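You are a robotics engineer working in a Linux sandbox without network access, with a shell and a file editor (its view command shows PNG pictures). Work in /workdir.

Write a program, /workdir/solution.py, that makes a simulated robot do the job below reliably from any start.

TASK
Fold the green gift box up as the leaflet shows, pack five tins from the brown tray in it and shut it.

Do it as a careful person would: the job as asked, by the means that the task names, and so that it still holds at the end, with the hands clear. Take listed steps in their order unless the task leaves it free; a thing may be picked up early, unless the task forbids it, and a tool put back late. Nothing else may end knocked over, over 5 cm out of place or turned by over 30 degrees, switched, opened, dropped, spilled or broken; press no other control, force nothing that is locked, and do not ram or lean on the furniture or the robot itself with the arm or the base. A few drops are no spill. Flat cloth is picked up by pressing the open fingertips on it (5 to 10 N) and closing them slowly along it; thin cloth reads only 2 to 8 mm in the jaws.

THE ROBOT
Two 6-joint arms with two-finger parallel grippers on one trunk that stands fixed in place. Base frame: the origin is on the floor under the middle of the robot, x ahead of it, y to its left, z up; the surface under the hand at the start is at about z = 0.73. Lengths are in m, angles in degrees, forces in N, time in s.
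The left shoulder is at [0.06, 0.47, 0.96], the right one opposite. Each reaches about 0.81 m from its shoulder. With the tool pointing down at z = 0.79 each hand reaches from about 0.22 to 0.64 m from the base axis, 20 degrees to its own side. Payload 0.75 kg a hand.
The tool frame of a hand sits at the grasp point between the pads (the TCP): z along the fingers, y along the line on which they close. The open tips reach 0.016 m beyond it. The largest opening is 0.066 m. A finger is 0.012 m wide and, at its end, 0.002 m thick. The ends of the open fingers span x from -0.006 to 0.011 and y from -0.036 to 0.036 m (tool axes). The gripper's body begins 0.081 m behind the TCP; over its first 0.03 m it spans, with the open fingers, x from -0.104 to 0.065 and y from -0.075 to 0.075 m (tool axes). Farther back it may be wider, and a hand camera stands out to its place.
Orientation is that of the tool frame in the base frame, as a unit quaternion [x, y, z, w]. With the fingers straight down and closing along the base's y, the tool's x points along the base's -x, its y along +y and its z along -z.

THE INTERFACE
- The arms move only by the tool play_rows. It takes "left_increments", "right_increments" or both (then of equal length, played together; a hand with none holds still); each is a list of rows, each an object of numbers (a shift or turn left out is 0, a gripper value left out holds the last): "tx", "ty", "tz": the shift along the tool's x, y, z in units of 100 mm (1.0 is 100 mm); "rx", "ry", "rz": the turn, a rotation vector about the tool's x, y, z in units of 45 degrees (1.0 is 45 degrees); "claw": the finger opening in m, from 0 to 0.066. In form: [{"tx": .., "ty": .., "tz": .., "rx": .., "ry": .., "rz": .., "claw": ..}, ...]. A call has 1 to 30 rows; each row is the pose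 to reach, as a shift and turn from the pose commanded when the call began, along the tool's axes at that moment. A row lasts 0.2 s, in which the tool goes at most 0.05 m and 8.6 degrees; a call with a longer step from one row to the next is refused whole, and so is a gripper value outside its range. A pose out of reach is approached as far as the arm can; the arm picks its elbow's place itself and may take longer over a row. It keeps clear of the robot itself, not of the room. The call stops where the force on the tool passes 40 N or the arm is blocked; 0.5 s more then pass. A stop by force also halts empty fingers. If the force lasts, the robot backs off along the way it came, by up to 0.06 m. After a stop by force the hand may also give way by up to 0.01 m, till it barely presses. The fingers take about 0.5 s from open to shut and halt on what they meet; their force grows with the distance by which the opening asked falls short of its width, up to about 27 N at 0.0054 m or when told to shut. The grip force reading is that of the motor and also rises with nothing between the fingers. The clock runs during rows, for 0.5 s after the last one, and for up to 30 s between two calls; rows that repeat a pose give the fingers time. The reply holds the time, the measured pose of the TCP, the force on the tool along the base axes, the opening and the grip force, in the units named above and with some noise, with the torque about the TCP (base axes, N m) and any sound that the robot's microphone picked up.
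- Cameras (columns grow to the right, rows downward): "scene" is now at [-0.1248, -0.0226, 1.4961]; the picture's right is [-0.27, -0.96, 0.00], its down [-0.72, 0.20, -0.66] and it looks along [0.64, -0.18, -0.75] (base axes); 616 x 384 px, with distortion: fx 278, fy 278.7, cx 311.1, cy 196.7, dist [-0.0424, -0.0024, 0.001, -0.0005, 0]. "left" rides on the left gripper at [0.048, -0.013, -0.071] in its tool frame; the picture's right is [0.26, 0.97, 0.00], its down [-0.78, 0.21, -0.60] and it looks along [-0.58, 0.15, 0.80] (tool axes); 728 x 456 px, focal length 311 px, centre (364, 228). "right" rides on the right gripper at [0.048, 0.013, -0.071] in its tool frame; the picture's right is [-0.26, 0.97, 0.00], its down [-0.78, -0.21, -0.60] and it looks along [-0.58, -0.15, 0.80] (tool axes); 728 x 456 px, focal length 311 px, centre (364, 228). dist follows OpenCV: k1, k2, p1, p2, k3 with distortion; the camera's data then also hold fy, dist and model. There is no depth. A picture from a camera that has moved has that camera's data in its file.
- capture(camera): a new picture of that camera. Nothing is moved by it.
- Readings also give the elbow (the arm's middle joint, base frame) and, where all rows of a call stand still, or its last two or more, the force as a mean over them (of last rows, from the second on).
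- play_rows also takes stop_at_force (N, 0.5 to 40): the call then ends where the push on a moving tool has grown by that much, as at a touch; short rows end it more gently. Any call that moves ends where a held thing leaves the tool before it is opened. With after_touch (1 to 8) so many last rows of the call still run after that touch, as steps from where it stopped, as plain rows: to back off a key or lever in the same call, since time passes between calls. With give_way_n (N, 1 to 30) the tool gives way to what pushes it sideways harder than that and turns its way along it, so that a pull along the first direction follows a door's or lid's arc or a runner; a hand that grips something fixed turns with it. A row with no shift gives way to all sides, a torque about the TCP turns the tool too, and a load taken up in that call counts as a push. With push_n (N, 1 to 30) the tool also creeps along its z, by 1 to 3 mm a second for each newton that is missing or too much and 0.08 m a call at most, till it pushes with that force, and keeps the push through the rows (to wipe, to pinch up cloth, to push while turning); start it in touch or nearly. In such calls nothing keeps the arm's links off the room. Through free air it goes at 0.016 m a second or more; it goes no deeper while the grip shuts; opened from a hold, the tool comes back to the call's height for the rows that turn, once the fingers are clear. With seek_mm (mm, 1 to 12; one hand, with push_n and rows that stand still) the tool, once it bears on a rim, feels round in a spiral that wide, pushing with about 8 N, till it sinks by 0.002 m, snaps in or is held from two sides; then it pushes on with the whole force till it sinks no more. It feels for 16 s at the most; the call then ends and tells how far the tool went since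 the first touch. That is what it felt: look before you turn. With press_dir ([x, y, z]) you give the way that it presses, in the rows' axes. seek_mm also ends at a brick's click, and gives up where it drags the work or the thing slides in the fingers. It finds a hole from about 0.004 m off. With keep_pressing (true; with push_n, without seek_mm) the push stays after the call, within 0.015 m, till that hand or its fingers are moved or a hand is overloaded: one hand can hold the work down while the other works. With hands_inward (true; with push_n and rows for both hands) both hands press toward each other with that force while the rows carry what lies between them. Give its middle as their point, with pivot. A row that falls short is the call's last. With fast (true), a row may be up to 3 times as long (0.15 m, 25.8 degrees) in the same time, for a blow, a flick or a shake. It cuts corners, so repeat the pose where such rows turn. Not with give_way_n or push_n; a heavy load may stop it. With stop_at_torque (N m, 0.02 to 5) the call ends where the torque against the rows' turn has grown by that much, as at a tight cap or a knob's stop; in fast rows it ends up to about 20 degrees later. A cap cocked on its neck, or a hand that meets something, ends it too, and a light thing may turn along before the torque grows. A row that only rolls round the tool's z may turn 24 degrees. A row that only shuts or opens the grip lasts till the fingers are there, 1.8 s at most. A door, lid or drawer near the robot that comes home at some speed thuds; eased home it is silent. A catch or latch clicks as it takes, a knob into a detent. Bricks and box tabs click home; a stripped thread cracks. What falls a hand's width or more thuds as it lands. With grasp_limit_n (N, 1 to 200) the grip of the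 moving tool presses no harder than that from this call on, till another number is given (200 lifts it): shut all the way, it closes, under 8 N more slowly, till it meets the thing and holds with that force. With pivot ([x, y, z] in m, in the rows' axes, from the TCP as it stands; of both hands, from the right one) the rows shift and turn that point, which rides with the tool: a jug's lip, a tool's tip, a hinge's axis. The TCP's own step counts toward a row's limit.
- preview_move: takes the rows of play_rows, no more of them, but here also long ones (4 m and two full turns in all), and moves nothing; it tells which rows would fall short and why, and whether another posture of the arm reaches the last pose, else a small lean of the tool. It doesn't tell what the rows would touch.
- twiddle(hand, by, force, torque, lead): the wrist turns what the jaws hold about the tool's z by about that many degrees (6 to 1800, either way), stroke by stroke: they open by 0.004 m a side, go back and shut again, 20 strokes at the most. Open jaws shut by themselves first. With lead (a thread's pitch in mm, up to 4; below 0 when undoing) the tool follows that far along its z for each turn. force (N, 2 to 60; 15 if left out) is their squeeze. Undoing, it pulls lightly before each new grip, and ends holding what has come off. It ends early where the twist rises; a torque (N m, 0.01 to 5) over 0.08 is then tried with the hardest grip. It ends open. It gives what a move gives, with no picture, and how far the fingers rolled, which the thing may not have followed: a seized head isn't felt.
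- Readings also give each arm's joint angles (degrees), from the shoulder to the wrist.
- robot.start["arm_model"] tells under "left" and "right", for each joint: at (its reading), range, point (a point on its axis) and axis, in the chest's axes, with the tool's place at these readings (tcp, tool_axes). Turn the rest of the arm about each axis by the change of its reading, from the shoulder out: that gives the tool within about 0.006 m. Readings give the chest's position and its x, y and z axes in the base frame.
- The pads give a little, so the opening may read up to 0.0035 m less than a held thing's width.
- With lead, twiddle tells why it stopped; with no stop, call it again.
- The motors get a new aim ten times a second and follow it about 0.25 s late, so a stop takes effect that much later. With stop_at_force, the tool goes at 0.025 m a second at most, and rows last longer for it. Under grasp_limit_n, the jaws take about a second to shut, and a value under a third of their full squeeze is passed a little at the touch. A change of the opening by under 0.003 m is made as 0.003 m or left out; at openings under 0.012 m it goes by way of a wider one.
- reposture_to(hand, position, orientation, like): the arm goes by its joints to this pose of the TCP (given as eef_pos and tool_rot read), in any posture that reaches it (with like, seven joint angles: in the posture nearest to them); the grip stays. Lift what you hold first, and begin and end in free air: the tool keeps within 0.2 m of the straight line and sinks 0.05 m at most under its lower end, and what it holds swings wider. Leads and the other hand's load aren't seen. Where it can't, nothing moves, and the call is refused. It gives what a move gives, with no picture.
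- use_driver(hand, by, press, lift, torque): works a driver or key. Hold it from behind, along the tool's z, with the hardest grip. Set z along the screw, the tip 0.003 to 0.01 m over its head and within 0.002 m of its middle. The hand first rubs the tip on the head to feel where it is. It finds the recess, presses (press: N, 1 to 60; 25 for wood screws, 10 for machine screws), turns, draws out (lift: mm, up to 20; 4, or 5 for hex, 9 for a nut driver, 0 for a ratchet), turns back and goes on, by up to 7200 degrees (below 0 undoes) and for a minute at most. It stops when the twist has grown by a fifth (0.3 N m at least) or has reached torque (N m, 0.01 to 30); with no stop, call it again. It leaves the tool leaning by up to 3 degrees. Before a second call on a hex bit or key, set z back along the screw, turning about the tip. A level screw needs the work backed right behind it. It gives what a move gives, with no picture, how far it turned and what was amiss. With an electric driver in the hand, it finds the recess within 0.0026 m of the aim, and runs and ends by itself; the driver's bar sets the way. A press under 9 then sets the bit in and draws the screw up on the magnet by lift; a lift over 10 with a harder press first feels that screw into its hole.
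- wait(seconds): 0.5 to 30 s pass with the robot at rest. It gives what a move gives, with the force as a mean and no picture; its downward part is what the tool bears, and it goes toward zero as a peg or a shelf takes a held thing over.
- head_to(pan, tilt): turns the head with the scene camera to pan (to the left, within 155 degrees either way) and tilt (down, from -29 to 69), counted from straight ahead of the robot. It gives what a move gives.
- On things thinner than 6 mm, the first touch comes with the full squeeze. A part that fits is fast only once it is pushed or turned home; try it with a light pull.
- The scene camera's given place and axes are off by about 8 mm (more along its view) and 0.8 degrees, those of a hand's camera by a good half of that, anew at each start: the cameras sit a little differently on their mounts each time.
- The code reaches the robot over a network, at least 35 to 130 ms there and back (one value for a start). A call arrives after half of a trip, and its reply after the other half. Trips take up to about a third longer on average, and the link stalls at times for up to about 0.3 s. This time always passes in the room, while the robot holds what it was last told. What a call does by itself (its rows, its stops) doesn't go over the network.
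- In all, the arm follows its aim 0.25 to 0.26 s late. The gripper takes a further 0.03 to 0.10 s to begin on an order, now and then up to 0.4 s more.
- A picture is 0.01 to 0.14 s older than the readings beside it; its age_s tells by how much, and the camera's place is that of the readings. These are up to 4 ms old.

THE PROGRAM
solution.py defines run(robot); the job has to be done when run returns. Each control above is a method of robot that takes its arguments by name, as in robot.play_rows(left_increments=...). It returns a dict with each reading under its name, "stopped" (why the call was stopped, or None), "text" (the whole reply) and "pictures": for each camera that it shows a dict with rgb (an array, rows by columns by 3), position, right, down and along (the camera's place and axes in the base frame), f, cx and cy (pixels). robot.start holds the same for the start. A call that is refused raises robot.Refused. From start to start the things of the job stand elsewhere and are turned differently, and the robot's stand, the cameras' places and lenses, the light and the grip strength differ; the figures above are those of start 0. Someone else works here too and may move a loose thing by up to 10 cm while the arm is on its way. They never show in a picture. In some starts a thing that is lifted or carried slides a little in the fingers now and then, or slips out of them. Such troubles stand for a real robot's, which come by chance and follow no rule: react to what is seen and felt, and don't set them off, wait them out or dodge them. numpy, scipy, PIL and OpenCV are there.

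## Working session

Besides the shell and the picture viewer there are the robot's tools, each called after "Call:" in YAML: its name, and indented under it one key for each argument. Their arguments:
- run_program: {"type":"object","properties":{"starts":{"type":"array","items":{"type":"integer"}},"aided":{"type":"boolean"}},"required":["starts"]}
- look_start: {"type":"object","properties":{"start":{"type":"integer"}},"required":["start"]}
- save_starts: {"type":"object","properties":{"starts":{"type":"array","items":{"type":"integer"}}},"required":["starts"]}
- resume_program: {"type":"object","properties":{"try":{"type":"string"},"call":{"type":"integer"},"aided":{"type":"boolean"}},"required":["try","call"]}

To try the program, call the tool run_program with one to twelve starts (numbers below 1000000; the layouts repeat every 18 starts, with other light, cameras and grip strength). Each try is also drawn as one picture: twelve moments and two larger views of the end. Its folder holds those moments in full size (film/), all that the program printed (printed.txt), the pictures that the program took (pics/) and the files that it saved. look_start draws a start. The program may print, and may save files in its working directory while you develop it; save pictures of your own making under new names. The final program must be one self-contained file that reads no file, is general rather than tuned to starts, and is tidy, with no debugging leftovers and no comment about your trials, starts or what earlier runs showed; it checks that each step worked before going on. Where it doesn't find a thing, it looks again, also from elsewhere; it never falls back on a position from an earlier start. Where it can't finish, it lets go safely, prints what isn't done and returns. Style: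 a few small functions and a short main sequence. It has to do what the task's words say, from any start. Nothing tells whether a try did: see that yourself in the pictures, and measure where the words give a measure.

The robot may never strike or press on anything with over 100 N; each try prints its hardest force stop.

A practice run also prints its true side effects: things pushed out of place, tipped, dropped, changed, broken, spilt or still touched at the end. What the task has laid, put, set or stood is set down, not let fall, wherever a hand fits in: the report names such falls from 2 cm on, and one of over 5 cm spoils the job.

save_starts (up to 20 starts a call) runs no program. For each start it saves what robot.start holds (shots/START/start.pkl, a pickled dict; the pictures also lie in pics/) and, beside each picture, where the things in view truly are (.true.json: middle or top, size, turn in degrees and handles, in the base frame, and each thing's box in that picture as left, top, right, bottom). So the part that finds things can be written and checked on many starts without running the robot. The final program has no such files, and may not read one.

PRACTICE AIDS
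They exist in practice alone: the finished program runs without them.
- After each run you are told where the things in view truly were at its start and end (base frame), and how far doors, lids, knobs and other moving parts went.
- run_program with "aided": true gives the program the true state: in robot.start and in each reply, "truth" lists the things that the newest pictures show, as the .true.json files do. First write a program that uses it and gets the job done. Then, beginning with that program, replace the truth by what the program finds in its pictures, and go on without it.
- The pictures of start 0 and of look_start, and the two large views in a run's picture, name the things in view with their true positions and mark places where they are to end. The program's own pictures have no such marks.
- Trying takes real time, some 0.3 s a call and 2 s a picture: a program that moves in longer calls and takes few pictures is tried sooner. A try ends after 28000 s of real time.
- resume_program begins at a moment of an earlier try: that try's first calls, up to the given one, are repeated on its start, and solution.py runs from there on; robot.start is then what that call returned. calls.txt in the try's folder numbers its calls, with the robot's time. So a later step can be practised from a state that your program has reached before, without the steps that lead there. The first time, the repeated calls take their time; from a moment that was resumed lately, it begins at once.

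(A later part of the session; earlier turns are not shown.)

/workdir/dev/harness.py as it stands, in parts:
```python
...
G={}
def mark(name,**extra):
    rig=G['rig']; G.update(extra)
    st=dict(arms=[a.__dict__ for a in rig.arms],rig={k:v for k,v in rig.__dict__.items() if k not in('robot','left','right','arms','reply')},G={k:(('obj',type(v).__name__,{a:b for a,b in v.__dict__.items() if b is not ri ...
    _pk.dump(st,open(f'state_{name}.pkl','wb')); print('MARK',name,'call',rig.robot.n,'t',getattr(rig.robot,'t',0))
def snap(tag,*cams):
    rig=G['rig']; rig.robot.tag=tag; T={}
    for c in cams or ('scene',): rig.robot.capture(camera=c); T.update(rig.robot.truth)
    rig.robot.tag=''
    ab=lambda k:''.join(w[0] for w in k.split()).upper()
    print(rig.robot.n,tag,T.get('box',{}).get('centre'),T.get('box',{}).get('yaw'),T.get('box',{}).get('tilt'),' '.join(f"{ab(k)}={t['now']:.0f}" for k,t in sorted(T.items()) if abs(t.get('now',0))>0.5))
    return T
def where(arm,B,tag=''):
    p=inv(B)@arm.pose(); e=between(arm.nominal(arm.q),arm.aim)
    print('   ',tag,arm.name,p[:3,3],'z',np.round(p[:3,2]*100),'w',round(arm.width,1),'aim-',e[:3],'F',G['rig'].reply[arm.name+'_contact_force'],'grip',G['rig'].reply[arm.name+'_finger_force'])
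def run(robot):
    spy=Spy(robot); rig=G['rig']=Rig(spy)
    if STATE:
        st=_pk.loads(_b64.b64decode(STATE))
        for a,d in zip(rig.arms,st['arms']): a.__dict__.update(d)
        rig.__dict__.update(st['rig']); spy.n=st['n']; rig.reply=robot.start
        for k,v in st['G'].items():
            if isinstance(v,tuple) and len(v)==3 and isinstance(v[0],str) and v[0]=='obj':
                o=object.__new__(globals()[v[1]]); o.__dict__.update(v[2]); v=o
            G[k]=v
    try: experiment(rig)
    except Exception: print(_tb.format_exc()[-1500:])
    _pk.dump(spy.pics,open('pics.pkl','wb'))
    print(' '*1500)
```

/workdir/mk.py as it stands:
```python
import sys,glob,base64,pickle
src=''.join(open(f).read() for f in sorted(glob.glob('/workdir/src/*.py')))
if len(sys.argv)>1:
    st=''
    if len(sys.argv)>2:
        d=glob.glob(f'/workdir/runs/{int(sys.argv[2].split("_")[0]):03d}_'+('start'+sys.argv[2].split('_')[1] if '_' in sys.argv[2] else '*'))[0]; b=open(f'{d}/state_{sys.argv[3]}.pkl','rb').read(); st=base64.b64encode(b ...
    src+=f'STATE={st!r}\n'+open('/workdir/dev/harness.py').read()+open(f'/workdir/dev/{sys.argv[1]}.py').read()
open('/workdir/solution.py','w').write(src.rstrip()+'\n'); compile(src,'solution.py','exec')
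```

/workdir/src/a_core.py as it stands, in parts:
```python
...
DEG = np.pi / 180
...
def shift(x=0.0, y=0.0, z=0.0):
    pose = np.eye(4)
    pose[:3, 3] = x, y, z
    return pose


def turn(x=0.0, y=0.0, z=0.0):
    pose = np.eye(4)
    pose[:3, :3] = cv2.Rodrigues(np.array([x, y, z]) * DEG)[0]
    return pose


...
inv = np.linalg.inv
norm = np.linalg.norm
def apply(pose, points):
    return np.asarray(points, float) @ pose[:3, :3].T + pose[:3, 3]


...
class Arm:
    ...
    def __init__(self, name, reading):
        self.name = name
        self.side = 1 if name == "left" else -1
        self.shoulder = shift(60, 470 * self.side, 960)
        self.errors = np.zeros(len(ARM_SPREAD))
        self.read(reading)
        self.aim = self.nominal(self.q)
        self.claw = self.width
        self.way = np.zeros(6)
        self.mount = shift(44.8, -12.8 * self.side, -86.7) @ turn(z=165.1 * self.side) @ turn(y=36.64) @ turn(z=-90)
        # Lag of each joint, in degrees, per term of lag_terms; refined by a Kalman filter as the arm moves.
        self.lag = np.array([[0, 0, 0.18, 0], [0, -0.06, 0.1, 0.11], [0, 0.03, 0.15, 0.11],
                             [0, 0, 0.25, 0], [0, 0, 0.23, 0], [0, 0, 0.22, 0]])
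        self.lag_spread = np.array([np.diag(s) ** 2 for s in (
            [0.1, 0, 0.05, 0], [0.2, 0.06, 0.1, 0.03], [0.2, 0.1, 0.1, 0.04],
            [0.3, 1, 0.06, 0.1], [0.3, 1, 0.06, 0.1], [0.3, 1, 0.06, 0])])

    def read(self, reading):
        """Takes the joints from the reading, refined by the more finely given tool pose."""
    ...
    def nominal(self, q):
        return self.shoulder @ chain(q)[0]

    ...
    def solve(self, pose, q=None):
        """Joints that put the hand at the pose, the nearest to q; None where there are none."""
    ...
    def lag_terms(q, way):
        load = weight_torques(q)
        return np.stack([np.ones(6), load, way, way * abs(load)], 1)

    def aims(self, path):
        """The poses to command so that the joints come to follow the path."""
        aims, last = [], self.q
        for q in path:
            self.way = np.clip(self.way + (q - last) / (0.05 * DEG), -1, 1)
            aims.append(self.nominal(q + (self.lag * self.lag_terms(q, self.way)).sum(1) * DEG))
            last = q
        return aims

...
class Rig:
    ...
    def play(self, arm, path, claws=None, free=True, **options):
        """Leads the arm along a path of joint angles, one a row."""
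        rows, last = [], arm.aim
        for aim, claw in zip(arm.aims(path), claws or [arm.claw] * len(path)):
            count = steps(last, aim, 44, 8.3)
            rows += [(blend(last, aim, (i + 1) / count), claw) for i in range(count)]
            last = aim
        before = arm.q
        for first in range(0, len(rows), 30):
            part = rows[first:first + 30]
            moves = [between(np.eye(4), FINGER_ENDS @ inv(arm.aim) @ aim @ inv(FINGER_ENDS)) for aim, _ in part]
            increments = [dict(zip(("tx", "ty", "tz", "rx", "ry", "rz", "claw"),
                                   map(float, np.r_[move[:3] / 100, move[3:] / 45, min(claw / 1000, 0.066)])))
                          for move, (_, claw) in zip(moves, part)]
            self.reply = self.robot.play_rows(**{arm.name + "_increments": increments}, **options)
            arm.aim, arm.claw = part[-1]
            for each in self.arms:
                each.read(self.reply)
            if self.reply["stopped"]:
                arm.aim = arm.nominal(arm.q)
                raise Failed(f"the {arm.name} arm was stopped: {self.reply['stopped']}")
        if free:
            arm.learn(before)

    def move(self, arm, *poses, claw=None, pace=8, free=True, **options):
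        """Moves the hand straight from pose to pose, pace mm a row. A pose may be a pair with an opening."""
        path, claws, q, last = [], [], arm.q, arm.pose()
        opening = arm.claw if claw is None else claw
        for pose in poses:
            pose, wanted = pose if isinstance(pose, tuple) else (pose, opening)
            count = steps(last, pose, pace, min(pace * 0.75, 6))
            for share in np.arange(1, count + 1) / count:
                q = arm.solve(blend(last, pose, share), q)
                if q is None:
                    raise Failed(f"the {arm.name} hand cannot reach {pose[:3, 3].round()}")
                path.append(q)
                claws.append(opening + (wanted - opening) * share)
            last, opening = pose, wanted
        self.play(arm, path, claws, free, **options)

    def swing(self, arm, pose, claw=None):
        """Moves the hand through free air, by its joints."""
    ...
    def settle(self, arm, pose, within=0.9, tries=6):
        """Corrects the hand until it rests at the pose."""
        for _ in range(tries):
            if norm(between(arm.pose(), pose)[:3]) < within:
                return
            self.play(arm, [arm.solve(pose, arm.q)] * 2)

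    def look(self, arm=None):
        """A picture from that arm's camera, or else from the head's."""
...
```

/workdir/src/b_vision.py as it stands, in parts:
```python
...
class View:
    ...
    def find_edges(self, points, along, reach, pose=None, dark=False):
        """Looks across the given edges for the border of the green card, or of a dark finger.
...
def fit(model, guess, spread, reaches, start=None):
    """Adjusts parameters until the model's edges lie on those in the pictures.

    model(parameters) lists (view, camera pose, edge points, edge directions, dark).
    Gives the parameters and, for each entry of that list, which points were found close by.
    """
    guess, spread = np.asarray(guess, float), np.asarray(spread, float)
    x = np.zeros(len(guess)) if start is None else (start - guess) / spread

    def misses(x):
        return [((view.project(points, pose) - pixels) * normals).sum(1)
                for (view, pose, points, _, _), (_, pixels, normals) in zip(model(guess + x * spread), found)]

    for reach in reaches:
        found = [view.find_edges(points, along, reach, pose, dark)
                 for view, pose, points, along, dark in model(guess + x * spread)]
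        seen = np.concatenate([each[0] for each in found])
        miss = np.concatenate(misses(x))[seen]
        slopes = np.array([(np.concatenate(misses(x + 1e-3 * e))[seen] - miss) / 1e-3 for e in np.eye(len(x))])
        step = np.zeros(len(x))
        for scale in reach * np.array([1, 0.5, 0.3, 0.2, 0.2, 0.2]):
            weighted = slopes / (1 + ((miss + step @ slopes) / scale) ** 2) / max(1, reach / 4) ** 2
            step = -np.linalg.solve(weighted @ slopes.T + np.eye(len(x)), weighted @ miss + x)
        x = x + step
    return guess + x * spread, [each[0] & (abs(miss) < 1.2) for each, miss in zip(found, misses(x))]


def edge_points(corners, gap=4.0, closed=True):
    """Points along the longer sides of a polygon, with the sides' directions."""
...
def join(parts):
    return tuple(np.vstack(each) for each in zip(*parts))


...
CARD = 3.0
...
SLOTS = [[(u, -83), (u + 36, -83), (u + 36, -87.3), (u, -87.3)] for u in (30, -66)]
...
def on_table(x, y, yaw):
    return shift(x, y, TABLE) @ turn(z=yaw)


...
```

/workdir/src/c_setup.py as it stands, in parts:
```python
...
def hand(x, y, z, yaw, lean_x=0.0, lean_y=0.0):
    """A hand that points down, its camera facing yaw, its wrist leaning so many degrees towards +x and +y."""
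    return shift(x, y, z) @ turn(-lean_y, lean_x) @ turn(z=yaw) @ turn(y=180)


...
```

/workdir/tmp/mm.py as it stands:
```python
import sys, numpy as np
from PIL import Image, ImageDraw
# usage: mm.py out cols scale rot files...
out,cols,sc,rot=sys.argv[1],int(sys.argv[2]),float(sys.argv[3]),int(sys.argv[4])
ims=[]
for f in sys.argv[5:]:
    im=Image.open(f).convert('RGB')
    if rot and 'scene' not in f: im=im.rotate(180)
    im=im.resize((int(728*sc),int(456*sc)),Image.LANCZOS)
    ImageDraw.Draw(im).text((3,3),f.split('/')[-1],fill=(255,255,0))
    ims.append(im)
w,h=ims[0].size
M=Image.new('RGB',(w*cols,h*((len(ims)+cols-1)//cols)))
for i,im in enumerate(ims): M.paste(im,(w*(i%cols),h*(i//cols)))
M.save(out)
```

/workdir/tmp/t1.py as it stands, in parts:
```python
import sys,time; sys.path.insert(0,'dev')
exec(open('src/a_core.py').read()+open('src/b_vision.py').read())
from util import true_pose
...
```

```bash
cd /workdir && cat > sh.sh <<'E'
#!/bin/bash
# show last run: printed text and a montage of pictures matching $1 (regex)
D=${4:-$(ls -d /workdir/runs/* | tail -1)}; echo $D; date; sed 's/ *$//' $D/printed.txt | cut -c1-260
F=$(ls $D/v*.jpg | grep -E "${1:-_[a-z]+_.+\.jpg}" | grep -v '_\.jpg$' | head -${5:-20})
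[ -n "$F" ] && python3 /workdir/tmp/mm.py /workdir/tmp/a.jpg ${2:-3} ${3:-0.6} 1 $F
true
E
chmod +x sh.sh; ./sh.sh
```

```text
/workdir/runs/005_start15
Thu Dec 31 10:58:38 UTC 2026
[387.9 155.6  -3.5]
[112, 182, 240, 244, 282, 299, 261, 190, 173, 200] [ 0.1  0.9  0.5  0.8 -0.5 -0.2  0.   0.3 -0.1  0.4  1.2  0.  -0.6 -0.4  0.3 -0.7 -0.1  1.2 -1.4  0.1  0.3 -0.4 -1.4  0.6  0.3  0.2]
[[2.0, 0.0, 14.0, 0.0], [8.0, -11.0, 4.0, 9.0], [27.0, 7.0, 5.0, 4.0], [17.0, -23.0, 19.0, 1.0], [-19.0, -44.0, 24.0, -0.0], [-14.0, 0.0, 20.0, 0.0]]
[112, 221, 179, 229, 132, 136, 148, 156, 135, 222] [ 0.5  0.4  0.3 -0.6 -0.1 -0.9  0.  -0.4  0.   0.4  0.2  0.  -0.5 -0.7 -0.6 -0.5 -0.  -0.3 -0.6  0.5  1.  -0.2 -0.1  0.3  0.4 -0.6]
[[-12.0, 0.0, 14.0, 0.0], [18.0, -5.0, 12.0, 11.0], [-3.0, -6.0, 17.0, 9.0], [68.0, 2.0, 20.0, -3.0], [10.0, 43.0, 25.0, 1.0], [-51.0, 0.0, 16.0, 0.0]]
MARK cal call 61 t 94.8
     left [-19.7  -2.2   7.2] z [   4.    0. -100.] w 66.0 aim- [-3.8  5.8 -4.5] F [0.7, -2.4, 3.9] grip 0.1
     left [-21.    0.5   8.2] z [   4.    0. -100.] w 66.0 aim- [-0.2  1.  -3.5] F [-4.9, 6.8, 3.3] grip 0.0
    p0 left [-20.1   0.6   1.7] z [   4.    0. -100.] w 66.0 aim- [-0.8 -0.5 -3.1] F [-3.0, 5.3, 3.8] grip 0.1
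    p3 left [-19.2  -0.5   1.4] z [   4.   -0. -100.] w 66.0 aim- [-2.8 -0.1 -5.9] F [-2.5, 4.8, 10.2] grip 0.1
    p6 left [-19.1  -0.8   1.4] z [   5.   -0. -100.] w 66.0 aim- [-3.7  1.4 -9.4] F [-6.2, 9.7, 21.7] grip 0.0
    p9 left [-19.   -0.8   1.3] z [   4.   -0. -100.] w 66.0 aim- [ -3.4   0.8 -12.1] F [-8.0, 13.8, 24.8] grip 0.1
75 down [0.392, 0.157, 0.731] -4.0 0
     left [-17.8  -1.8   1.3] z [   5.   -0. -100.] w 61.4 aim- [ -1.2   2.3 -11.7] F [-11.2, 14.0, 23.8] grip 6.5
78 sq [0.392, 0.156, 0.731] -4.0 0
     left [-16.7  -3.2   7.8] z [-16.  -1. -99.] w 57.2 aim- [ -3.5   5.1 -12.2] F [-7.8, 9.0, 21.4] grip 5.0
80 r10 [0.394, 0.156, 0.731] -3.0 0 LS=14
     left [-14.9  -3.2  13.6] z [-36.  -1. -93.] w 56.2 aim- [ -4.7   5.2 -13.1] F [-7.6, 8.5, 22.1] grip 10.5
82 r22 [0.394, 0.156, 0.731] -3.0 0 LS=28
     left [-10.6  -3.5  18.5] z [-60.  -2. -80.] w 48.5 aim- [ -6.1   5.8 -12.9] F [-2.9, 3.7, 19.5] grip 0.1
84 r38 [0.396, 0.156, 0.731] -3.0 0 LS=8
     left [-15.2  -3.5  22.1] z [-61.  -2. -79.] w 60.2 aim- [ -9.8   8.4 -15.4] F [8.5, -5.7, 17.9] grip 0.0
87 open [0.396, 0.156, 0.731] -3.0 0 LS=8
89 later [0.396, 0.156, 0.731] -3.0 0 LS=8
```

View /workdir/tmp/a.jpg

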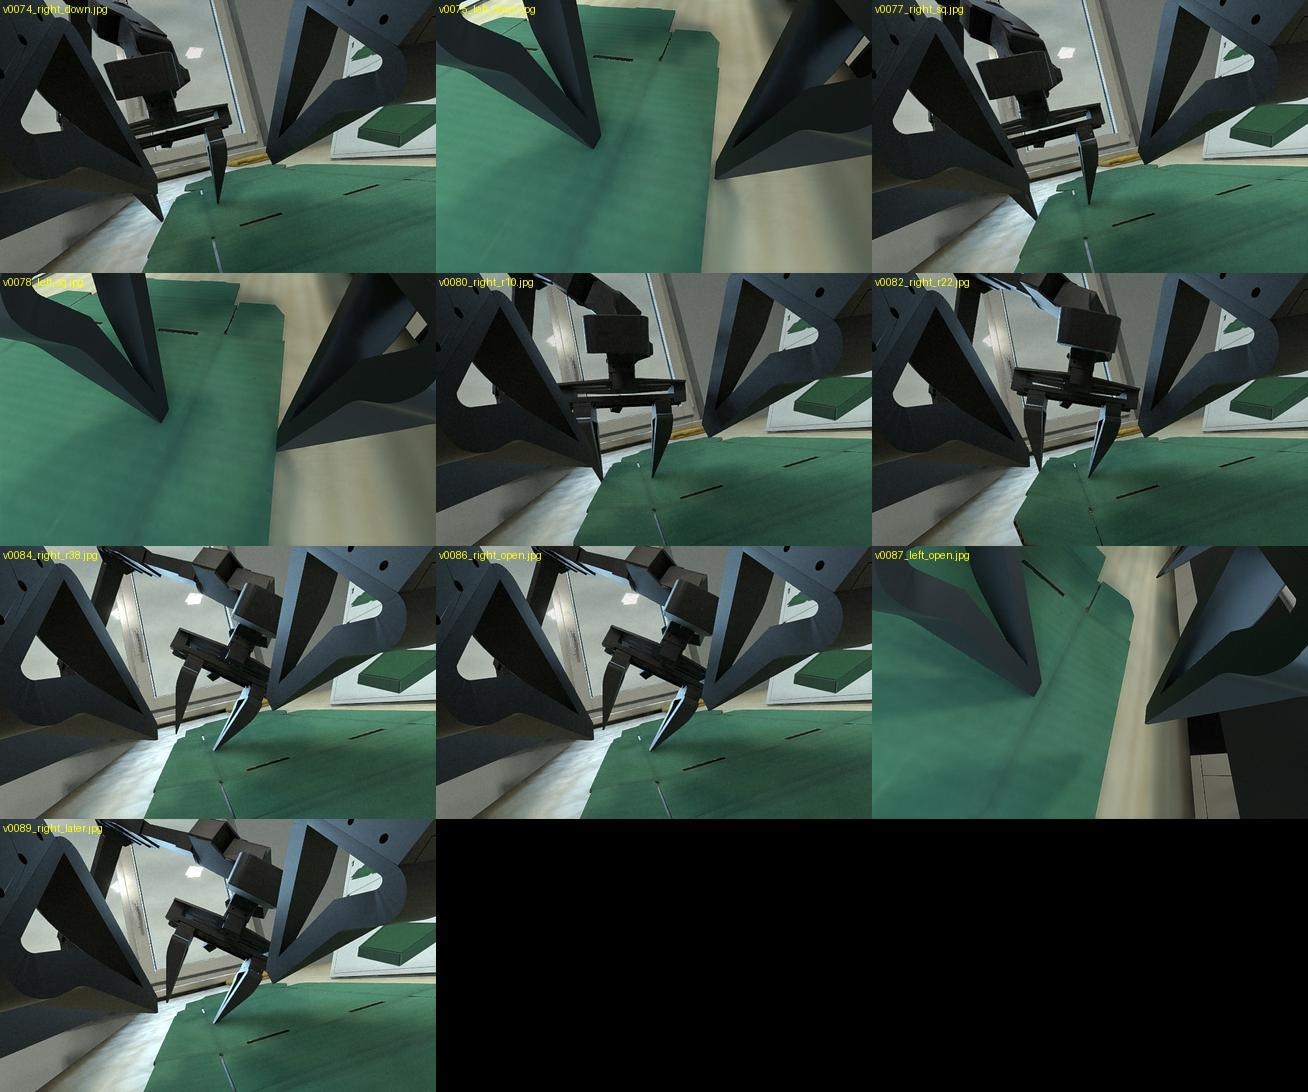

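```bash
cd /workdir && cat > dev/x2.py <<'E'
def experiment(rig):
    B=on_table(*G['place']); L,R=rig.arms
    H=B@shift(-86.5,0,0)
    rig.move(R,B@hand(-105,-160,60,90,0,-60))
    def pinch(a,phi,w,press=3):
        return H@shift(a,0,3-press)@turn(y=phi)@shift(-w/2)@turn(z=-90)@turn(y=180)
    rig.swing(L,pinch(8,-2.2,66,-60)); rig.move(L,pinch(8,-2.2,66,-6)); rig.settle(L,pinch(8,-2.2,66,-6))
    rig.move(L,pinch(8,-2.2,66),pace=3,free=False); where(L,H)
    for a,phi,w,c,pic in ((2,-2.5,52,50,0),(2,15,51,50,0),(1,35,50,47,1),(1,35,60,60,1),(1,-2.5,60,60,0),(1,-2.5,48,46,1),(1,35,47,46,1),(1,35,56,56,1),(1,-2.5,56,56,0),(1,-2.5,36,34,1),(1,0,26,24,1),(1,0,16,14,1),(2,0,6,6,1)):
        rig.move(L,(pinch(a,phi,w),c),pace=6,free=False); where(L,H,f'{phi},{c}')
        if pic: snap(f'r{phi}_{c}','right')
    mark('up')
    def grip(th,r,w=0): return H@shift(0,0,1.5)@turn(y=th-90)@shift(0,0,r)@turn(z=-90)@turn(y=180)
    rig.move(L,(grip(90,25),10),free=False); rig.move(L,grip(90,25),claw=60,free=False); snap('rel','right')
    for th in (90,110,120,130):
        rig.move(L,grip(90,25),claw=6,free=False); rig.move(L,grip(th,25),free=False); where(L,H); snap(f'b{th}','right')
        rig.move(L,(grip(90,25),60),free=False); snap(f'rel{th}','right')
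    rig.robot.wait(seconds=20); snap('later','right')
E
python3 mk.py x2 5 cal
```

```text
resume 005_start15 61
```

Call:
resume_program:
  try: "005_start15"
  call: 61
  aided: true

```text
start 15: the program ran to its end; ended at 171 s after 57 calls; force stops 0; side effects: none; picture: runs/006_start15/film.png
truly, at the start (base frame, m): green gift box middle [0.392, 0.157, 0.731], turned -4.0 degrees; tin middle [0.371, -0.242, 0.749], turned 58.0 degrees; green gift box inside top [0.392, 0.159, 0.733], turned -4.0 degrees; tin middle [0.374, -0.171, 0.749], turned 83.0 degrees; tin middle [0.435, -0.209, 0.749], turned 33.0 degrees; tin middle [0.311, -0.203, 0.749], turned 108.0 degrees; tin middle [0.432, -0.281, 0.749], turned 8.0 degrees; brown tray middle [0.388, -0.216, 0.737], turned 58.0 degrees; green gift box front wall middle [0.383, 0.041, 0.731], turned to -0.0 degrees (shut 90.0, open 0.0); green gift box wall top middle [0.381, 0.012, 0.731], turned to -0.0 degrees (shut 90.0, open 0.0); green gift box left front ear middle [0.272, 0.048, 0.731], turned to -0.0 degrees (shut 90.0, open 0.0); green gift box inner wall middle [0.379, -0.015, 0.731], turned to 0.0 degrees (shut 90.0, open 0.0); green gift box left side middle [0.28, 0.165, 0.731], turned to 0.0 degrees (shut 90.0, open 0.0); green gift box right front ear middle [0.495, 0.032, 0.731], turned to -0.0 degrees (shut 90.0, open 0.0); green gift box right side middle [0.503, 0.149, 0.731], turned to 0.0 degrees (shut 90.0, open 0.0); green gift box back wall middle [0.4, 0.274, 0.731], turned to -0.0 degrees (shut 90.0, open 0.0)
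truly, at the end (base frame, m): green gift box middle [0.429, 0.154, 0.732], turned -1.0 degrees; tin middle [0.371, -0.242, 0.749], turned 58.0 degrees; green gift box inside top [0.429, 0.156, 0.733], turned -1.0 degrees; tin middle [0.374, -0.171, 0.749], turned 83.0 degrees; tin middle [0.435, -0.209, 0.749], turned 33.0 degrees; tin middle [0.311, -0.203, 0.749], turned 108.0 degrees; tin middle [0.432, -0.281, 0.749], turned 8.0 degrees; green gift box left side middle [0.317, 0.156, 0.732], turned to -0.0 degrees (shut 90.0, open 0.0); green gift box left front ear middle [0.316, 0.038, 0.732], turned to 0.1 degrees (shut 90.0, open 0.0); green gift box left back ear middle [0.319, 0.272, 0.732], turned to 0.1 degrees (shut 90.0, open 0.0); green gift box inner wall middle [0.427, -0.019, 0.732], turned to 0.0 degrees (shut 90.0, open 0.0); green gift box wall top middle [0.427, 0.009, 0.732], turned to -0.0 degrees (shut 90.0, open 0.0); green gift box back wall middle [0.43, 0.271, 0.732], turned to -0.0 degrees (shut 90.0, open 0.0); green gift box front wall middle [0.427, 0.037, 0.732], turned to 0.0 degrees (shut 90.0, open 0.0); green gift box left lid wing middle [0.33, 0.387, 0.732], turned to 0.0 degrees (shut 90.0, open 0.0); green gift box right side middle [0.541, 0.153, 0.732], turned to 0.0 degrees (shut 90.0, open 0.0)
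truly, parts that move: green gift box front wall turns from 90 (shut) to 0 (open) degrees: -0 at the start, -0 to 0.1 on the way, 0 at the end; green gift box wall top turns from 90 (shut) to 0 (open) degrees: -0 at the start, -0 to -0 on the way, -0 at the end; green gift box left front ear turns from 90 (shut) to 0 (open) degrees: -0 at the start, -0 to 0.1 on the way, 0.1 at the end; green gift box inner wall turns from 90 (shut) to 0 (open) degrees: 0 at the start, 0 to 0 on the way, 0 at the end; green gift box left side turns from 90 (shut) to 0 (open) degrees: 0 at the start, 0 to 1.2 on the way, -0 at the end; green gift box right front ear turns from 90 (shut) to 0 (open) degrees: -0 at the start, -0 to -0 on the way, 0 at the end; green gift box right side turns from 90 (shut) to 0 (open) degrees: 0 at the start, 0 to 0 on the way, 0 at the end; green gift box back wall turns from 90 (shut) to 0 (open) degrees: -0 at the start, -0 to -0 on the way, -0 at the end
 0.153, 0.732] -1.0 0 
    0,6 left [-4.1 -5.5  2.8] z [   0.   -0. -100.] w 5.9 aim- [ 4.3  5.2 -5.6] F [-5.3, 3.4, 10.2] grip 1.0
93 r0_6 [0.429, 0.154, 0.731] -1.0 0 
MARK up call 93 t 129.8
96 rel [0.429, 0.154, 0.732] -1.0 0 
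     left [ 0.1 -1.1 26.6] z [   0.   -0. -100.] w 5.3 aim- [-2.7  5.7 -5.4] F [0.4, -1.3, 2.4] grip 0.0
99 b90 [0.429, 0.154, 0.732] -1.0 0 
101 rel90 [0.429, 0.154, 0.732] -1.0 0 
     left [10.1 -0.4 24.1] z [-34.   0. -94.] w 5.6 aim- [-0.3  0.5 -2.2] F [-7.4, 7.0, 2.2] grip 0.1
104 b110 [0.429, 0.154, 0.732] -1.0 0 
106 rel110 [0.429, 0.154, 0.732] -1.0 0 
     left [13.  -1.  22.8] z [-50.   1. -87.] w 5.4 aim- [ 0.7  1.3 -3.2] F [-8.2, 7.6, 3.9] grip 0.2
109 b120 [0.429, 0.154, 0.732] -1.0 0 
111 rel120 [0.429, 0.154, 0.732] -1.0 0 
     left [18.1  0.5 19.3] z [-64.   1. -77.] w 6.4 aim- [-1.1  0.3 -2.7] F [-9.2, 6.9, 2.9] grip 0.0
114 b130 [0.429, 0.154, 0.732] -1.0 0 
116 rel130 [0.429, 0.154, 0.732] -1.0 0 
118 later [0.429, 0.154, 0.732] -1.0 0
```

```bash
cd /workdir && ./sh.sh . 4 0.5
```

```text
/workdir/runs/006_start15
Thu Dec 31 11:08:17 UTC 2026
     left [-22.8  -0.5   1.4] z [   5.   -0. -100.] w 66.0 aim- [-4.9  3.7 -7.7] F [1.4, -0.1, 13.3] grip 0.1
    -2.5,50 left [-24.2  -1.2   1.6] z [   5.   -0. -100.] w 52.7 aim- [-2.6  4.1 -7.8] F [-5.2, 7.5, 12.6] grip 7.9
    15,50 left [-22.1  -3.1   9.4] z [-25.  -0. -97.] w 49.6 aim- [ 0.6  3.1 -5.7] F [-7.0, 6.6, 9.4] grip 0.0
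    35,47 left [-16.3  -3.9  17.1] z [-56.  -0. -83.] w 46.2 aim- [-1.9  4.6 -6.3] F [-5.5, 5.7, 8.5] grip 0.1
75 r35_47 [0.393, 0.155, 0.731] -4.0 0 LS=1
    35,60 left [-20.3  -4.3  21. ] z [-56.  -1. -83.] w 60.0 aim- [-0.4  2.2  2.5] F [8.8, -8.5, -3.3] grip 0.0
77 r35_60 [0.395, 0.155, 0.731] -4.0 0 LS=1
    -2.5,60 left [-26.6  -2.9   1.5] z [   5.   -0. -100.] w 60.1 aim- [-1.2  0.6  2.9] F [4.9, -7.5, -6.4] grip 0.1
    -2.5,46 left [-21.7  -4.9   1.8] z [   5.   -0. -100.] w 46.0 aim- [ 0.7  3.5 -5.5] F [-7.5, 7.1, 8.2] grip 0.0
80 r-2.5_46 [0.397, 0.154, 0.731] -3.0 0
    35,46 left [-15.5  -6.5  16.9] z [-56.  -1. -83.] w 45.7 aim- [-1.2  7.1 -7. ] F [-4.5, 3.1, 8.2] grip 0.0
82 r35_46 [0.398, 0.153, 0.731] -3.0 0
    35,56 left [-18.1  -5.   19.4] z [-56.  -1. -83.] w 56.2 aim- [0.  3.7 2.9] F [6.0, -4.9, -4.7] grip 0.1
84 r35_56 [0.399, 0.154, 0.731] -3.0 0
    -2.5,56 left [-22.5  -3.9   1.4] z [   5.   -0. -100.] w 56.2 aim- [-3.2  1.7  3.1] F [5.9, -8.5, -5.1] grip 0.0
    -2.5,34 left [-18.1  -4.7   2. ] z [   5.   -0. -100.] w 34.3 aim- [ 2.2  4.6 -5.5] F [-6.1, 7.0, 7.9] grip 0.1
87 r-2.5_34 [0.406, 0.153, 0.731] -2.0 0
    0,24 left [-14.7  -5.4   2.6] z [   0.   -0. -100.] w 24.0 aim- [ 3.9  5.2 -5.4] F [-7.5, 5.1, 7.8] grip 0.2
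89 r0_24 [0.414, 0.153, 0.731] -2.0 0
    0,14 left [-11.2  -5.6   2.8] z [   0.   -0. -100.] w 14.6 aim- [ 5.4  5.2 -5.6] F [-9.0, 6.6, 7.2] grip 1.3
91 r0_14 [0.42, 0.153, 0.732] -1.0 0
    0,6 left [-4.1 -5.5  2.8] z [   0.   -0. -100.] w 5.9 aim- [ 4.3  5.2 -5.6] F [-5.3, 3.4, 10.2] grip 1.0
93 r0_6 [0.429, 0.154, 0.731] -1.0 0
MARK up call 93 t 129.8
96 rel [0.429, 0.154, 0.732] -1.0 0
     left [ 0.1 -1.1 26.6] z [   0.   -0. -100.] w 5.3 aim- [-2.7  5.7 -5.4] F [0.4, -1.3, 2.4] grip 0.0
99 b90 [0.429, 0.154, 0.732] -1.0 0
101 rel90 [0.429, 0.154, 0.732] -1.0 0
     left [10.1 -0.4 24.1] z [-34.   0. -94.] w 5.6 aim- [-0.3  0.5 -2.2] F [-7.4, 7.0, 2.2] grip 0.1
104 b110 [0.429, 0.154, 0.732] -1.0 0
106 rel110 [0.429, 0.154, 0.732] -1.0 0
     left [13.  -1.  22.8] z [-50.   1. -87.] w 5.4 aim- [ 0.7  1.3 -3.2] F [-8.2, 7.6, 3.9] grip 0.2
109 b120 [0.429, 0.154, 0.732] -1.0 0
111 rel120 [0.429, 0.154, 0.732] -1.0 0
     left [18.1  0.5 19.3] z [-64.   1. -77.] w 6.4 aim- [-1.1  0.3 -2.7] F [-9.2, 6.9, 2.9] grip 0.0
114 b130 [0.429, 0.154, 0.732] -1.0 0
116 rel130 [0.429, 0.154, 0.732] -1.0 0
118 later [0.429, 0.154, 0.732] -1.0 0
```

View /workdir/tmp/a.jpg

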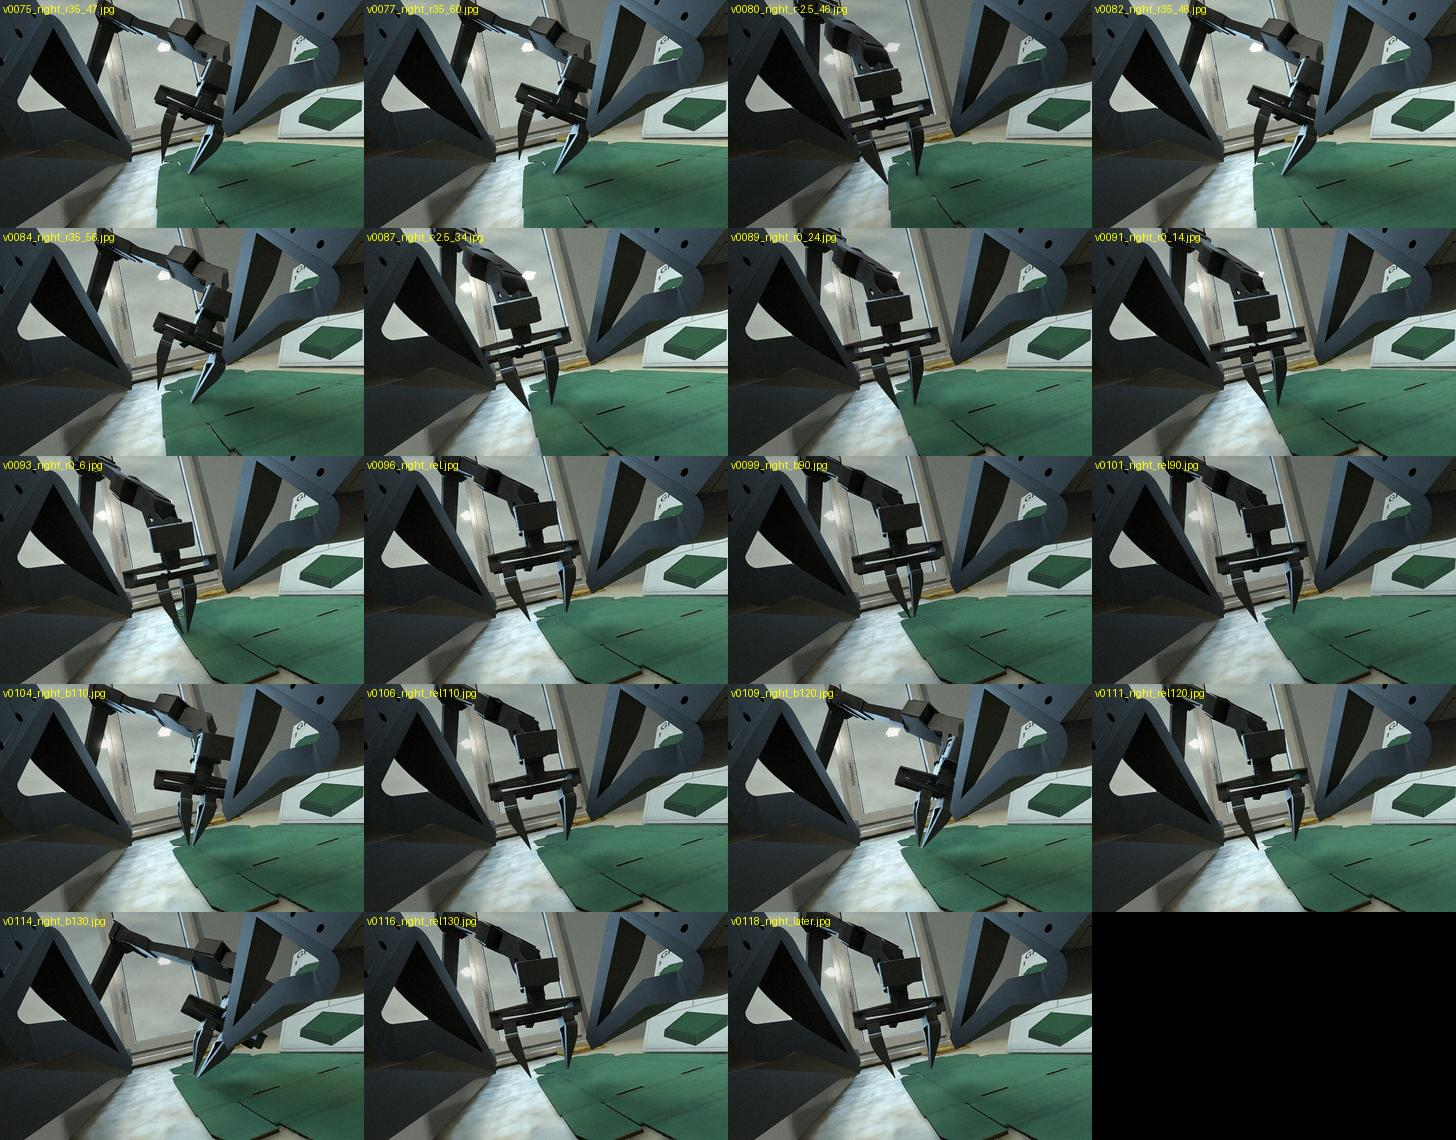

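```bash
cd /workdir && python3 - <<'E'
s=open('src/a_core.py').read()
s=s.replace("""        self.aim = self.nominal(self.q)
        self.claw""","""        self.goal = self.q
        self.aim = self.nominal(self.q)
        self.claw""")
s=s.replace("""        aims, last = [], self.q
        for q in path:
            self.way = np.clip(self.way + (q - last) / (0.05 * DEG), -1, 1)
            aims.append(self.nominal(q + (self.lag * self.lag_terms(q, self.way)).sum(1) * DEG))
            last = q
""","""        aims = []
        for q in path:
            self.way = np.clip(self.way + (q - self.goal) / (0.05 * DEG), -1, 1)
            aims.append(self.nominal(q + (self.lag * self.lag_terms(q, self.way)).sum(1) * DEG))
            self.goal = q
""")
s=s.replace("path, claws, q, last = [], [], arm.q, arm.pose()","path, claws, q, last = [], [], arm.goal, arm.pose(arm.goal)")
s=s.replace("arm.aim = arm.nominal(arm.q)\n","arm.goal, arm.aim = arm.q, arm.nominal(arm.q)\n")
s=s.replace("""            self.play(arm, [arm.solve(pose, arm.q)] * 2)""","""            arm.goal = arm.q
            self.play(arm, [arm.solve(pose, arm.q)] * 2)""")
open('src/a_core.py','w').write(s)
s=open('src/b_vision.py').read()
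s=s.replace("""        found = [view.find_edges(points, along, reach, pose, dark)
                 for view, pose, points, along, dark in model(guess + x * spread)]""","""        found = [view.find_edges(points, along() if callable(along) else along, reach, pose, dark)
                 for view, pose, points, along, dark in model(guess + x * spread)]""")
open('src/b_vision.py','w').write(s)
s=open('dev/harness.py').read()
s=s.replace("for a,d in zip(rig.arms,st['arms']): a.__dict__.update(d)","for a,d in zip(rig.arms,st['arms']): a.__dict__.update(d)")
s=s.replace("    print(' '*1500)\n","    print('-'*1600)\n")
open('dev/harness.py','w').write(s)
E
sed -i "s/| cut -c1-260/| grep -v '^----' | cut -c1-260/" sh.sh
cat > src/b_zbox.py <<'E'
# ---------------------------------------------------------------- the box

def panels():
    """Each panel of the blank: its parent and its corners, anticlockwise; the first two lie on its crease."""
    table = {
        "bottom": (None, [(86.5, 91.5), (-86.5, 91.5), (-86.5, -91.5), (86.5, -91.5)]),
        "front": ("bottom", [(88, -91.5), (-88, -91.5), (-88, -141.5), (88, -141.5)]),
        "rim": ("front", [(83.5, -141.5), (-83.5, -141.5), (-83.5, -148.5), (83.5, -148.5)]),
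        "lining": ("rim", [(83.3, -148.5), (-83.3, -148.5), (-80.4, -196), (80.4, -196)]),
        "back": ("bottom", [(-86.5, 91.5), (86.5, 91.5), (86.5, 141.5), (-86.5, 141.5)]),
        "lid": ("back", [(-82.3, 141.5), (82.3, 141.5), (82.3, 314), (-82.3, 314)]),
        "flap": ("lid", [(-76.8, 314), (76.8, 314), (65.2, 355.2), (-65.2, 355.2)])}
    for name, parent, corners in (
            ("side", "bottom", [(86.5, 89), (86.5, -89), (136, -89), (136, 89)]),
            ("front ear", "{} side", [(134, -88.2), (89, -88.2), (89, -148), (124, -148), (134, -128)]),
            ("back ear", "{} side", [(90, 88.2), (134, 88.2), (134, 125), (124, 145), (90, 145)]),
            ("wing", "lid", [(82.3, 306.9), (82.3, 146), (99.1, 154.8), (112.4, 171.9), (123.5, 193.2),
                             (123.5, 290.8)])):
        table["far " + name] = parent.format("far"), corners
        table["near " + name] = parent.format("near"), [(-u, v) for u, v in corners[1::-1] + corners[:1:-1]]
    return {name: (parent, np.array([(u, v, CARD / 2) for u, v in corners]))
            for name, (parent, corners) in table.items()}


PANELS = panels()


def cut_edges(name):
    corners = PANELS[name][1]
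    if name == "bottom":
        return join(edge_points([(u, v, CARD / 2) for u, v in slot], 2) for slot in SLOTS)
    return edge_points(np.roll(corners, -1, 0), 3, closed=False)


CUT_EDGES = {name: cut_edges(name) for name in PANELS}


class Box:
    """Where the box lies and how far each of its creases is folded."""

    def __init__(self, place):
        self.state = {**dict(zip(("x", "y", "yaw"), place)), **{name: 0.0 for name in PANELS}}

    def pose(self):
        return self.frames()["bottom"]

    def frames(self, changes=()):
        """For each panel, what takes its points from the flat blank to where they are now."""
        state = {**self.state, **dict(changes)}
        frames = {"bottom": on_table(state["x"], state["y"], state["yaw"])}
        for name, (parent, (a, b, *_)) in list(PANELS.items())[1:]:
            frames[name] = frames[parent] @ shift(*a) @ turn(*(b - a) / norm(b - a) * state[name]) @ shift(*-a)
        return frames

    def edges(self, view, frames):
        """The rims of the panels' faces towards the camera, as an entry of a model to fit."""
        eye = view.pose[:3, 3]
        facing = {name: np.tanh((apply(inv(frame), eye)[2] - CARD / 2) / 3) for name, frame in frames.items()}
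        points = np.vstack([apply(frames[name], CUT_EDGES[name][0] + [0, 0, facing[name] * CARD / 2])
                            for name in PANELS])

        def directions():
            along = np.vstack([CUT_EDGES[name][1] @ frames[name][:3, :3].T * facing[name] for name in PANELS])
            for name, (_, corners) in PANELS.items():
                start, ends = apply(inv(frames[name]), eye), apply(inv(frames[name]), points)
                share = (CARD / 2 - start[2]) / (ends[:, 2] - start[2] + 1e-9)
                hits = start + share[:, None] * (ends - start)
                inside = np.cross(np.roll(corners, -1, 0) - corners, hits[:, None] - corners)[..., 2].min(1) > 0
                along[inside & (share > 0) & (share < 1)] = 0
            return along

        return view, view.pose, points, directions, False

    def measure(self, views, loose=(), slid=4.0):
        """Updates the state from pictures. The creases named loose may be anywhere within the range given.

        Gives how many edge points were found on each panel.
        """
        owners = np.concatenate([[name] * len(CUT_EDGES[name][0]) for name in PANELS])

        def refine(spreads, reaches):
            def model(x):
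                frames = self.frames(zip(spreads, x))
                return [self.edges(view, frames) for view in views]

            x, found = fit(model, [self.state[name] for name in spreads], list(spreads.values()), reaches)
            self.state.update(zip(spreads, x))
            return found

        def support(name, angle):
            frames = self.frames({name: angle})
            return sum(view.find_edges(points, along(), 1.5)[0].sum()
                       for view, _, points, along, _ in (self.edges(view, frames) for view in views))

        place = {"x": slid, "y": slid, "yaw": slid / 2}
        refine(place, (5 * slid, 3 * slid, 6, 4))
        for name, (low, high) in dict(loose).items():
            angles = np.arange(low, high + 1, 2.0)
            self.state[name] = max(angles, key=lambda angle: support(name, angle) - abs(angle - self.state[name]) / 20)
        folded = {name: 1.5 for name in PANELS if self.state[name] or name in loose}
        found = refine({**place, **folded}, (6, 4, 3))
        return {name: int(sum(each[owners == name].sum() for each in found)) for name in PANELS}


E
cat >> dev/harness.py <<'E'
TN={'front':'front wall','rim':'wall top','lining':'inner wall','back':'back wall','lid':'lid','flap':'lid flap'}
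for _a,_b in(('near','left'),('far','right')):
    for _n in('side','front ear','back ear'): TN[f'{_a} {_n}']=f'{_b} {_n}'
    TN[f'{_a} wing']=f'{_b} lid wing'
def report(box,n=None,T=None):
    T=G['rig'].robot.truth if T is None else T
    print('      est',np.array([box.state[k] for k in('x','y','yaw')]),' '.join(f"{k}={box.state[k]:.0f}/{T.get(TN[k],{}).get('now',np.nan):.0f}"+(f'({n[k]})' if n else '') for k in TN if abs(box.state[k])>0.5 or abs(T.get(TN[k],{}).get('now',0))>1),sum(n.values()) if n else '')
def see(tag,box,loose=(),cams=('right',),slid=4):
    rig=G['rig']; rig.robot.tag=tag; T={}; V=[]
    for c in cams: V.append(rig.look({'left':rig.left,'right':rig.right}.get(c))); T.update(rig.robot.truth)
    rig.robot.tag=''; n=box.measure(V,loose,slid); print(rig.robot.n,tag,end=''); report(box,n,T); return T
E
cat > dev/x2.py <<'E'
def experiment(rig):
    box=G['box']=Box(G['place']); L,R=rig.arms
    Hf=lambda:box.pose()@shift(-86.5,0,0)
    rig.move(R,box.pose()@hand(-95,-130,80,90,0,-52))
    def pinch(a,phi,w,press=5):
        return Hf()@shift(a,0,3-press)@turn(y=phi)@shift(-w/2)@turn(z=-90)@turn(y=180)
    lo={'near side':(0,130)}
    rig.swing(L,pinch(12,-2.2,66,-60)); rig.move(L,pinch(12,-2.2,66,-6)); rig.settle(L,pinch(12,-2.2,66,-6))
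    rig.move(L,pinch(12,-2.2,66),pace=3,free=False); where(L,Hf())
    for a,phi,w,c,pic in ((10,-2.5,60,58,0),(10,12,60,58,1),(8,30,56,55,1),(8,30,62,62,1),(8,-2.5,62,62,0),(7,-2.5,54,52,1),(7,15,54,52,1),(5,35,51,49,1),(5,35,60,60,1),(5,-2.5,60,60,0),(5,-2.5,42,40,1),(5,-2.5,36,34,1),(4,0,26,24,1),(3,0,16,14,1),(2,0,6,6,1)):
        rig.move(L,(pinch(a,phi,w),c),pace=6,free=False); where(L,Hf(),f'{phi},{c}')
        if pic:
            see(f'r{phi}_{c}',box,lo)
            if box.state['near side']<4: return
    mark('up')
    def grip(th,r,w=0): return Hf()@shift(0,0,1.5)@turn(y=th-90)@shift(0,0,r)@turn(z=-90)@turn(y=180)
    rig.move(L,(grip(90,25),20),free=False); rig.move(L,grip(90,25),claw=60,free=False); see('rel',box,lo)
    if box.state['near side']<40: return
    for th in (90,110,125):
        rig.move(L,(grip(90,25),6),free=False); rig.move(L,grip(th,25),free=False); where(L,Hf()); see(f'b{th}',box,lo)
        rig.move(L,(grip(90,25),60),free=False); see(f'rel{th}',box,lo)
    rig.robot.wait(seconds=20); see('later',box,lo)
E
python3 mk.py x2 5 cal
```

```text
resume 005_start15 61
```

Call:
resume_program:
  try: "005_start15"
  call: 61
  aided: true

```text
start 15: the program ran to its end; ended at 110 s after 10 calls; force stops 0; side effects: tea box is still touched; picture: runs/007_start15/film.png
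truly, at the start (base frame, m): green gift box middle [0.392, 0.157, 0.731], turned -4.0 degrees; tin middle [0.371, -0.242, 0.749], turned 58.0 degrees; green gift box inside top [0.392, 0.159, 0.733], turned -4.0 degrees; tin middle [0.374, -0.171, 0.749], turned 83.0 degrees; tin middle [0.435, -0.209, 0.749], turned 33.0 degrees; tin middle [0.311, -0.203, 0.749], turned 108.0 degrees; tin middle [0.432, -0.281, 0.749], turned 8.0 degrees; brown tray middle [0.388, -0.216, 0.737], turned 58.0 degrees; green gift box front wall middle [0.383, 0.041, 0.731], turned to -0.0 degrees (shut 90.0, open 0.0); green gift box wall top middle [0.381, 0.012, 0.731], turned to -0.0 degrees (shut 90.0, open 0.0); green gift box left front ear middle [0.272, 0.048, 0.731], turned to -0.0 degrees (shut 90.0, open 0.0); green gift box inner wall middle [0.379, -0.015, 0.731], turned to 0.0 degrees (shut 90.0, open 0.0); green gift box left side middle [0.28, 0.165, 0.731], turned to 0.0 degrees (shut 90.0, open 0.0); green gift box right front ear middle [0.495, 0.032, 0.731], turned to -0.0 degrees (shut 90.0, open 0.0); green gift box right side middle [0.503, 0.149, 0.731], turned to 0.0 degrees (shut 90.0, open 0.0); green gift box back wall middle [0.4, 0.274, 0.731], turned to -0.0 degrees (shut 90.0, open 0.0)
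truly, at the end (base frame, m): green gift box middle [0.393, 0.156, 0.731], turned -4.0 degrees; tin middle [0.371, -0.242, 0.749], turned 58.0 degrees; green gift box inside top [0.393, 0.158, 0.733], turned -4.0 degrees; tin middle [0.374, -0.171, 0.749], turned 83.0 degrees; tin middle [0.311, -0.203, 0.749], turned 108.0 degrees; green gift box left side middle [0.281, 0.164, 0.732], turned to 0.0 degrees (shut 90.0, open 0.0); green gift box left front ear middle [0.274, 0.046, 0.732], turned to 0.0 degrees (shut 90.0, open 0.0); green gift box left back ear middle [0.289, 0.28, 0.732], turned to 0.0 degrees (shut 90.0, open 0.0); green gift box wall top middle [0.383, 0.011, 0.732], turned to -0.0 degrees (shut 90.0, open 0.0); green gift box front wall middle [0.385, 0.04, 0.732], turned to 0.0 degrees (shut 90.0, open 0.0); green gift box inner wall middle [0.381, -0.016, 0.732], turned to -0.0 degrees (shut 90.0, open 0.0); green gift box back wall middle [0.401, 0.273, 0.732], turned to 0.0 degrees (shut 90.0, open 0.0); green gift box right side middle [0.504, 0.149, 0.732], turned to 0.0 degrees (shut 90.0, open 0.0); green gift box right front ear middle [0.496, 0.032, 0.732], turned to 0.0 degrees (shut 90.0, open 0.0); green gift box left lid wing middle [0.307, 0.394, 0.732], turned to 0.0 degrees (shut 90.0, open 0.0); green gift box right back ear middle [0.512, 0.265, 0.732], turned to 0.0 degrees (shut 90.0, open 0.0)
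truly, parts that move: green gift box front wall turns from 90 (shut) to 0 (open) degrees: -0 at the start, -0 to -0 on the way, 0 at the end; green gift box wall top turns from 90 (shut) to 0 (open) degrees: -0 at the start, -0 to -0 on the way, -0 at the end; green gift box left front ear turns from 90 (shut) to 0 (open) degrees: -0 at the start, -0 to -0 on the way, 0 at the end; green gift box inner wall turns from 90 (shut) to 0 (open) degrees: 0 at the start, 0 to 0 on the way, -0 at the end; green gift box left side turns from 90 (shut) to 0 (open) degrees: 0 at the start, 0 to 0 on the way, 0 at the end; green gift box right front ear turns from 90 (shut) to 0 (open) degrees: -0 at the start, -0 to -0 on the way, 0 at the end; green gift box right side turns from 90 (shut) to 0 (open) degrees: 0 at the start, 0 to 0 on the way, 0 at the end; green gift box back wall turns from 90 (shut) to 0 (open) degrees: -0 at the start, -0 to -0 on the way, 0 at the end
     left [-18.   -3.    1.4] z [   4.   -0. -100.] w 66.0 aim- [-0.9  2.3 -7.4] F [-4.6, 5.1, 15.6] grip 0.1
    -2.5,58 left [-17.8  -3.4   1.4] z [   5.   -0. -100.] w 60.1 aim- [-0.9  3.3 -7.9] F [-6.5, 7.3, 16.2] grip 5.8
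    12,58 left [-16.2  -3.4   8.9] z [-19.  -1. -98.] w 57.6 aim- [-2.   3.6 -7.5] F [-5.6, 6.2, 10.5] grip 0.1
71 r12_58      est [388.5 153.9  -3.2]  376
----------------------------------------------------------------------------------------------------------------------------------------------------------------------------------------------------------------------------------------------------------------------------------------------------------------------------------------------------------------------------------------------------------------------------------------------------------------------------------------------------------------------------------------------------------------------------------------------------------------------------------------------------------------------------------------------------------------------------------------------------------------------------------------------------------------------------------------------------------------------------------------------------------------------------------------------------------------------------------------------------------------------------------------------------------------------------------------------------------------------------------------------------------------------------------------------------------------------------------------------------------------------------------------------------------------------------------------------------------------------------------------------------------------------------------------------------------------------------------------------------------------------------------------------------------------------------------------------------------------------------------------------------------------
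```

```bash
cd /workdir && ./sh.sh . 4 0.5
```

```text
/workdir/runs/007_start15
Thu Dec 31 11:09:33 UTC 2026
     left [-18.   -3.    1.4] z [   4.   -0. -100.] w 66.0 aim- [-0.9  2.3 -7.4] F [-4.6, 5.1, 15.6] grip 0.1
    -2.5,58 left [-17.8  -3.4   1.4] z [   5.   -0. -100.] w 60.1 aim- [-0.9  3.3 -7.9] F [-6.5, 7.3, 16.2] grip 5.8
    12,58 left [-16.2  -3.4   8.9] z [-19.  -1. -98.] w 57.6 aim- [-2.   3.6 -7.5] F [-5.6, 6.2, 10.5] grip 0.1
71 r12_58      est [388.5 153.9  -3.2]  376
```

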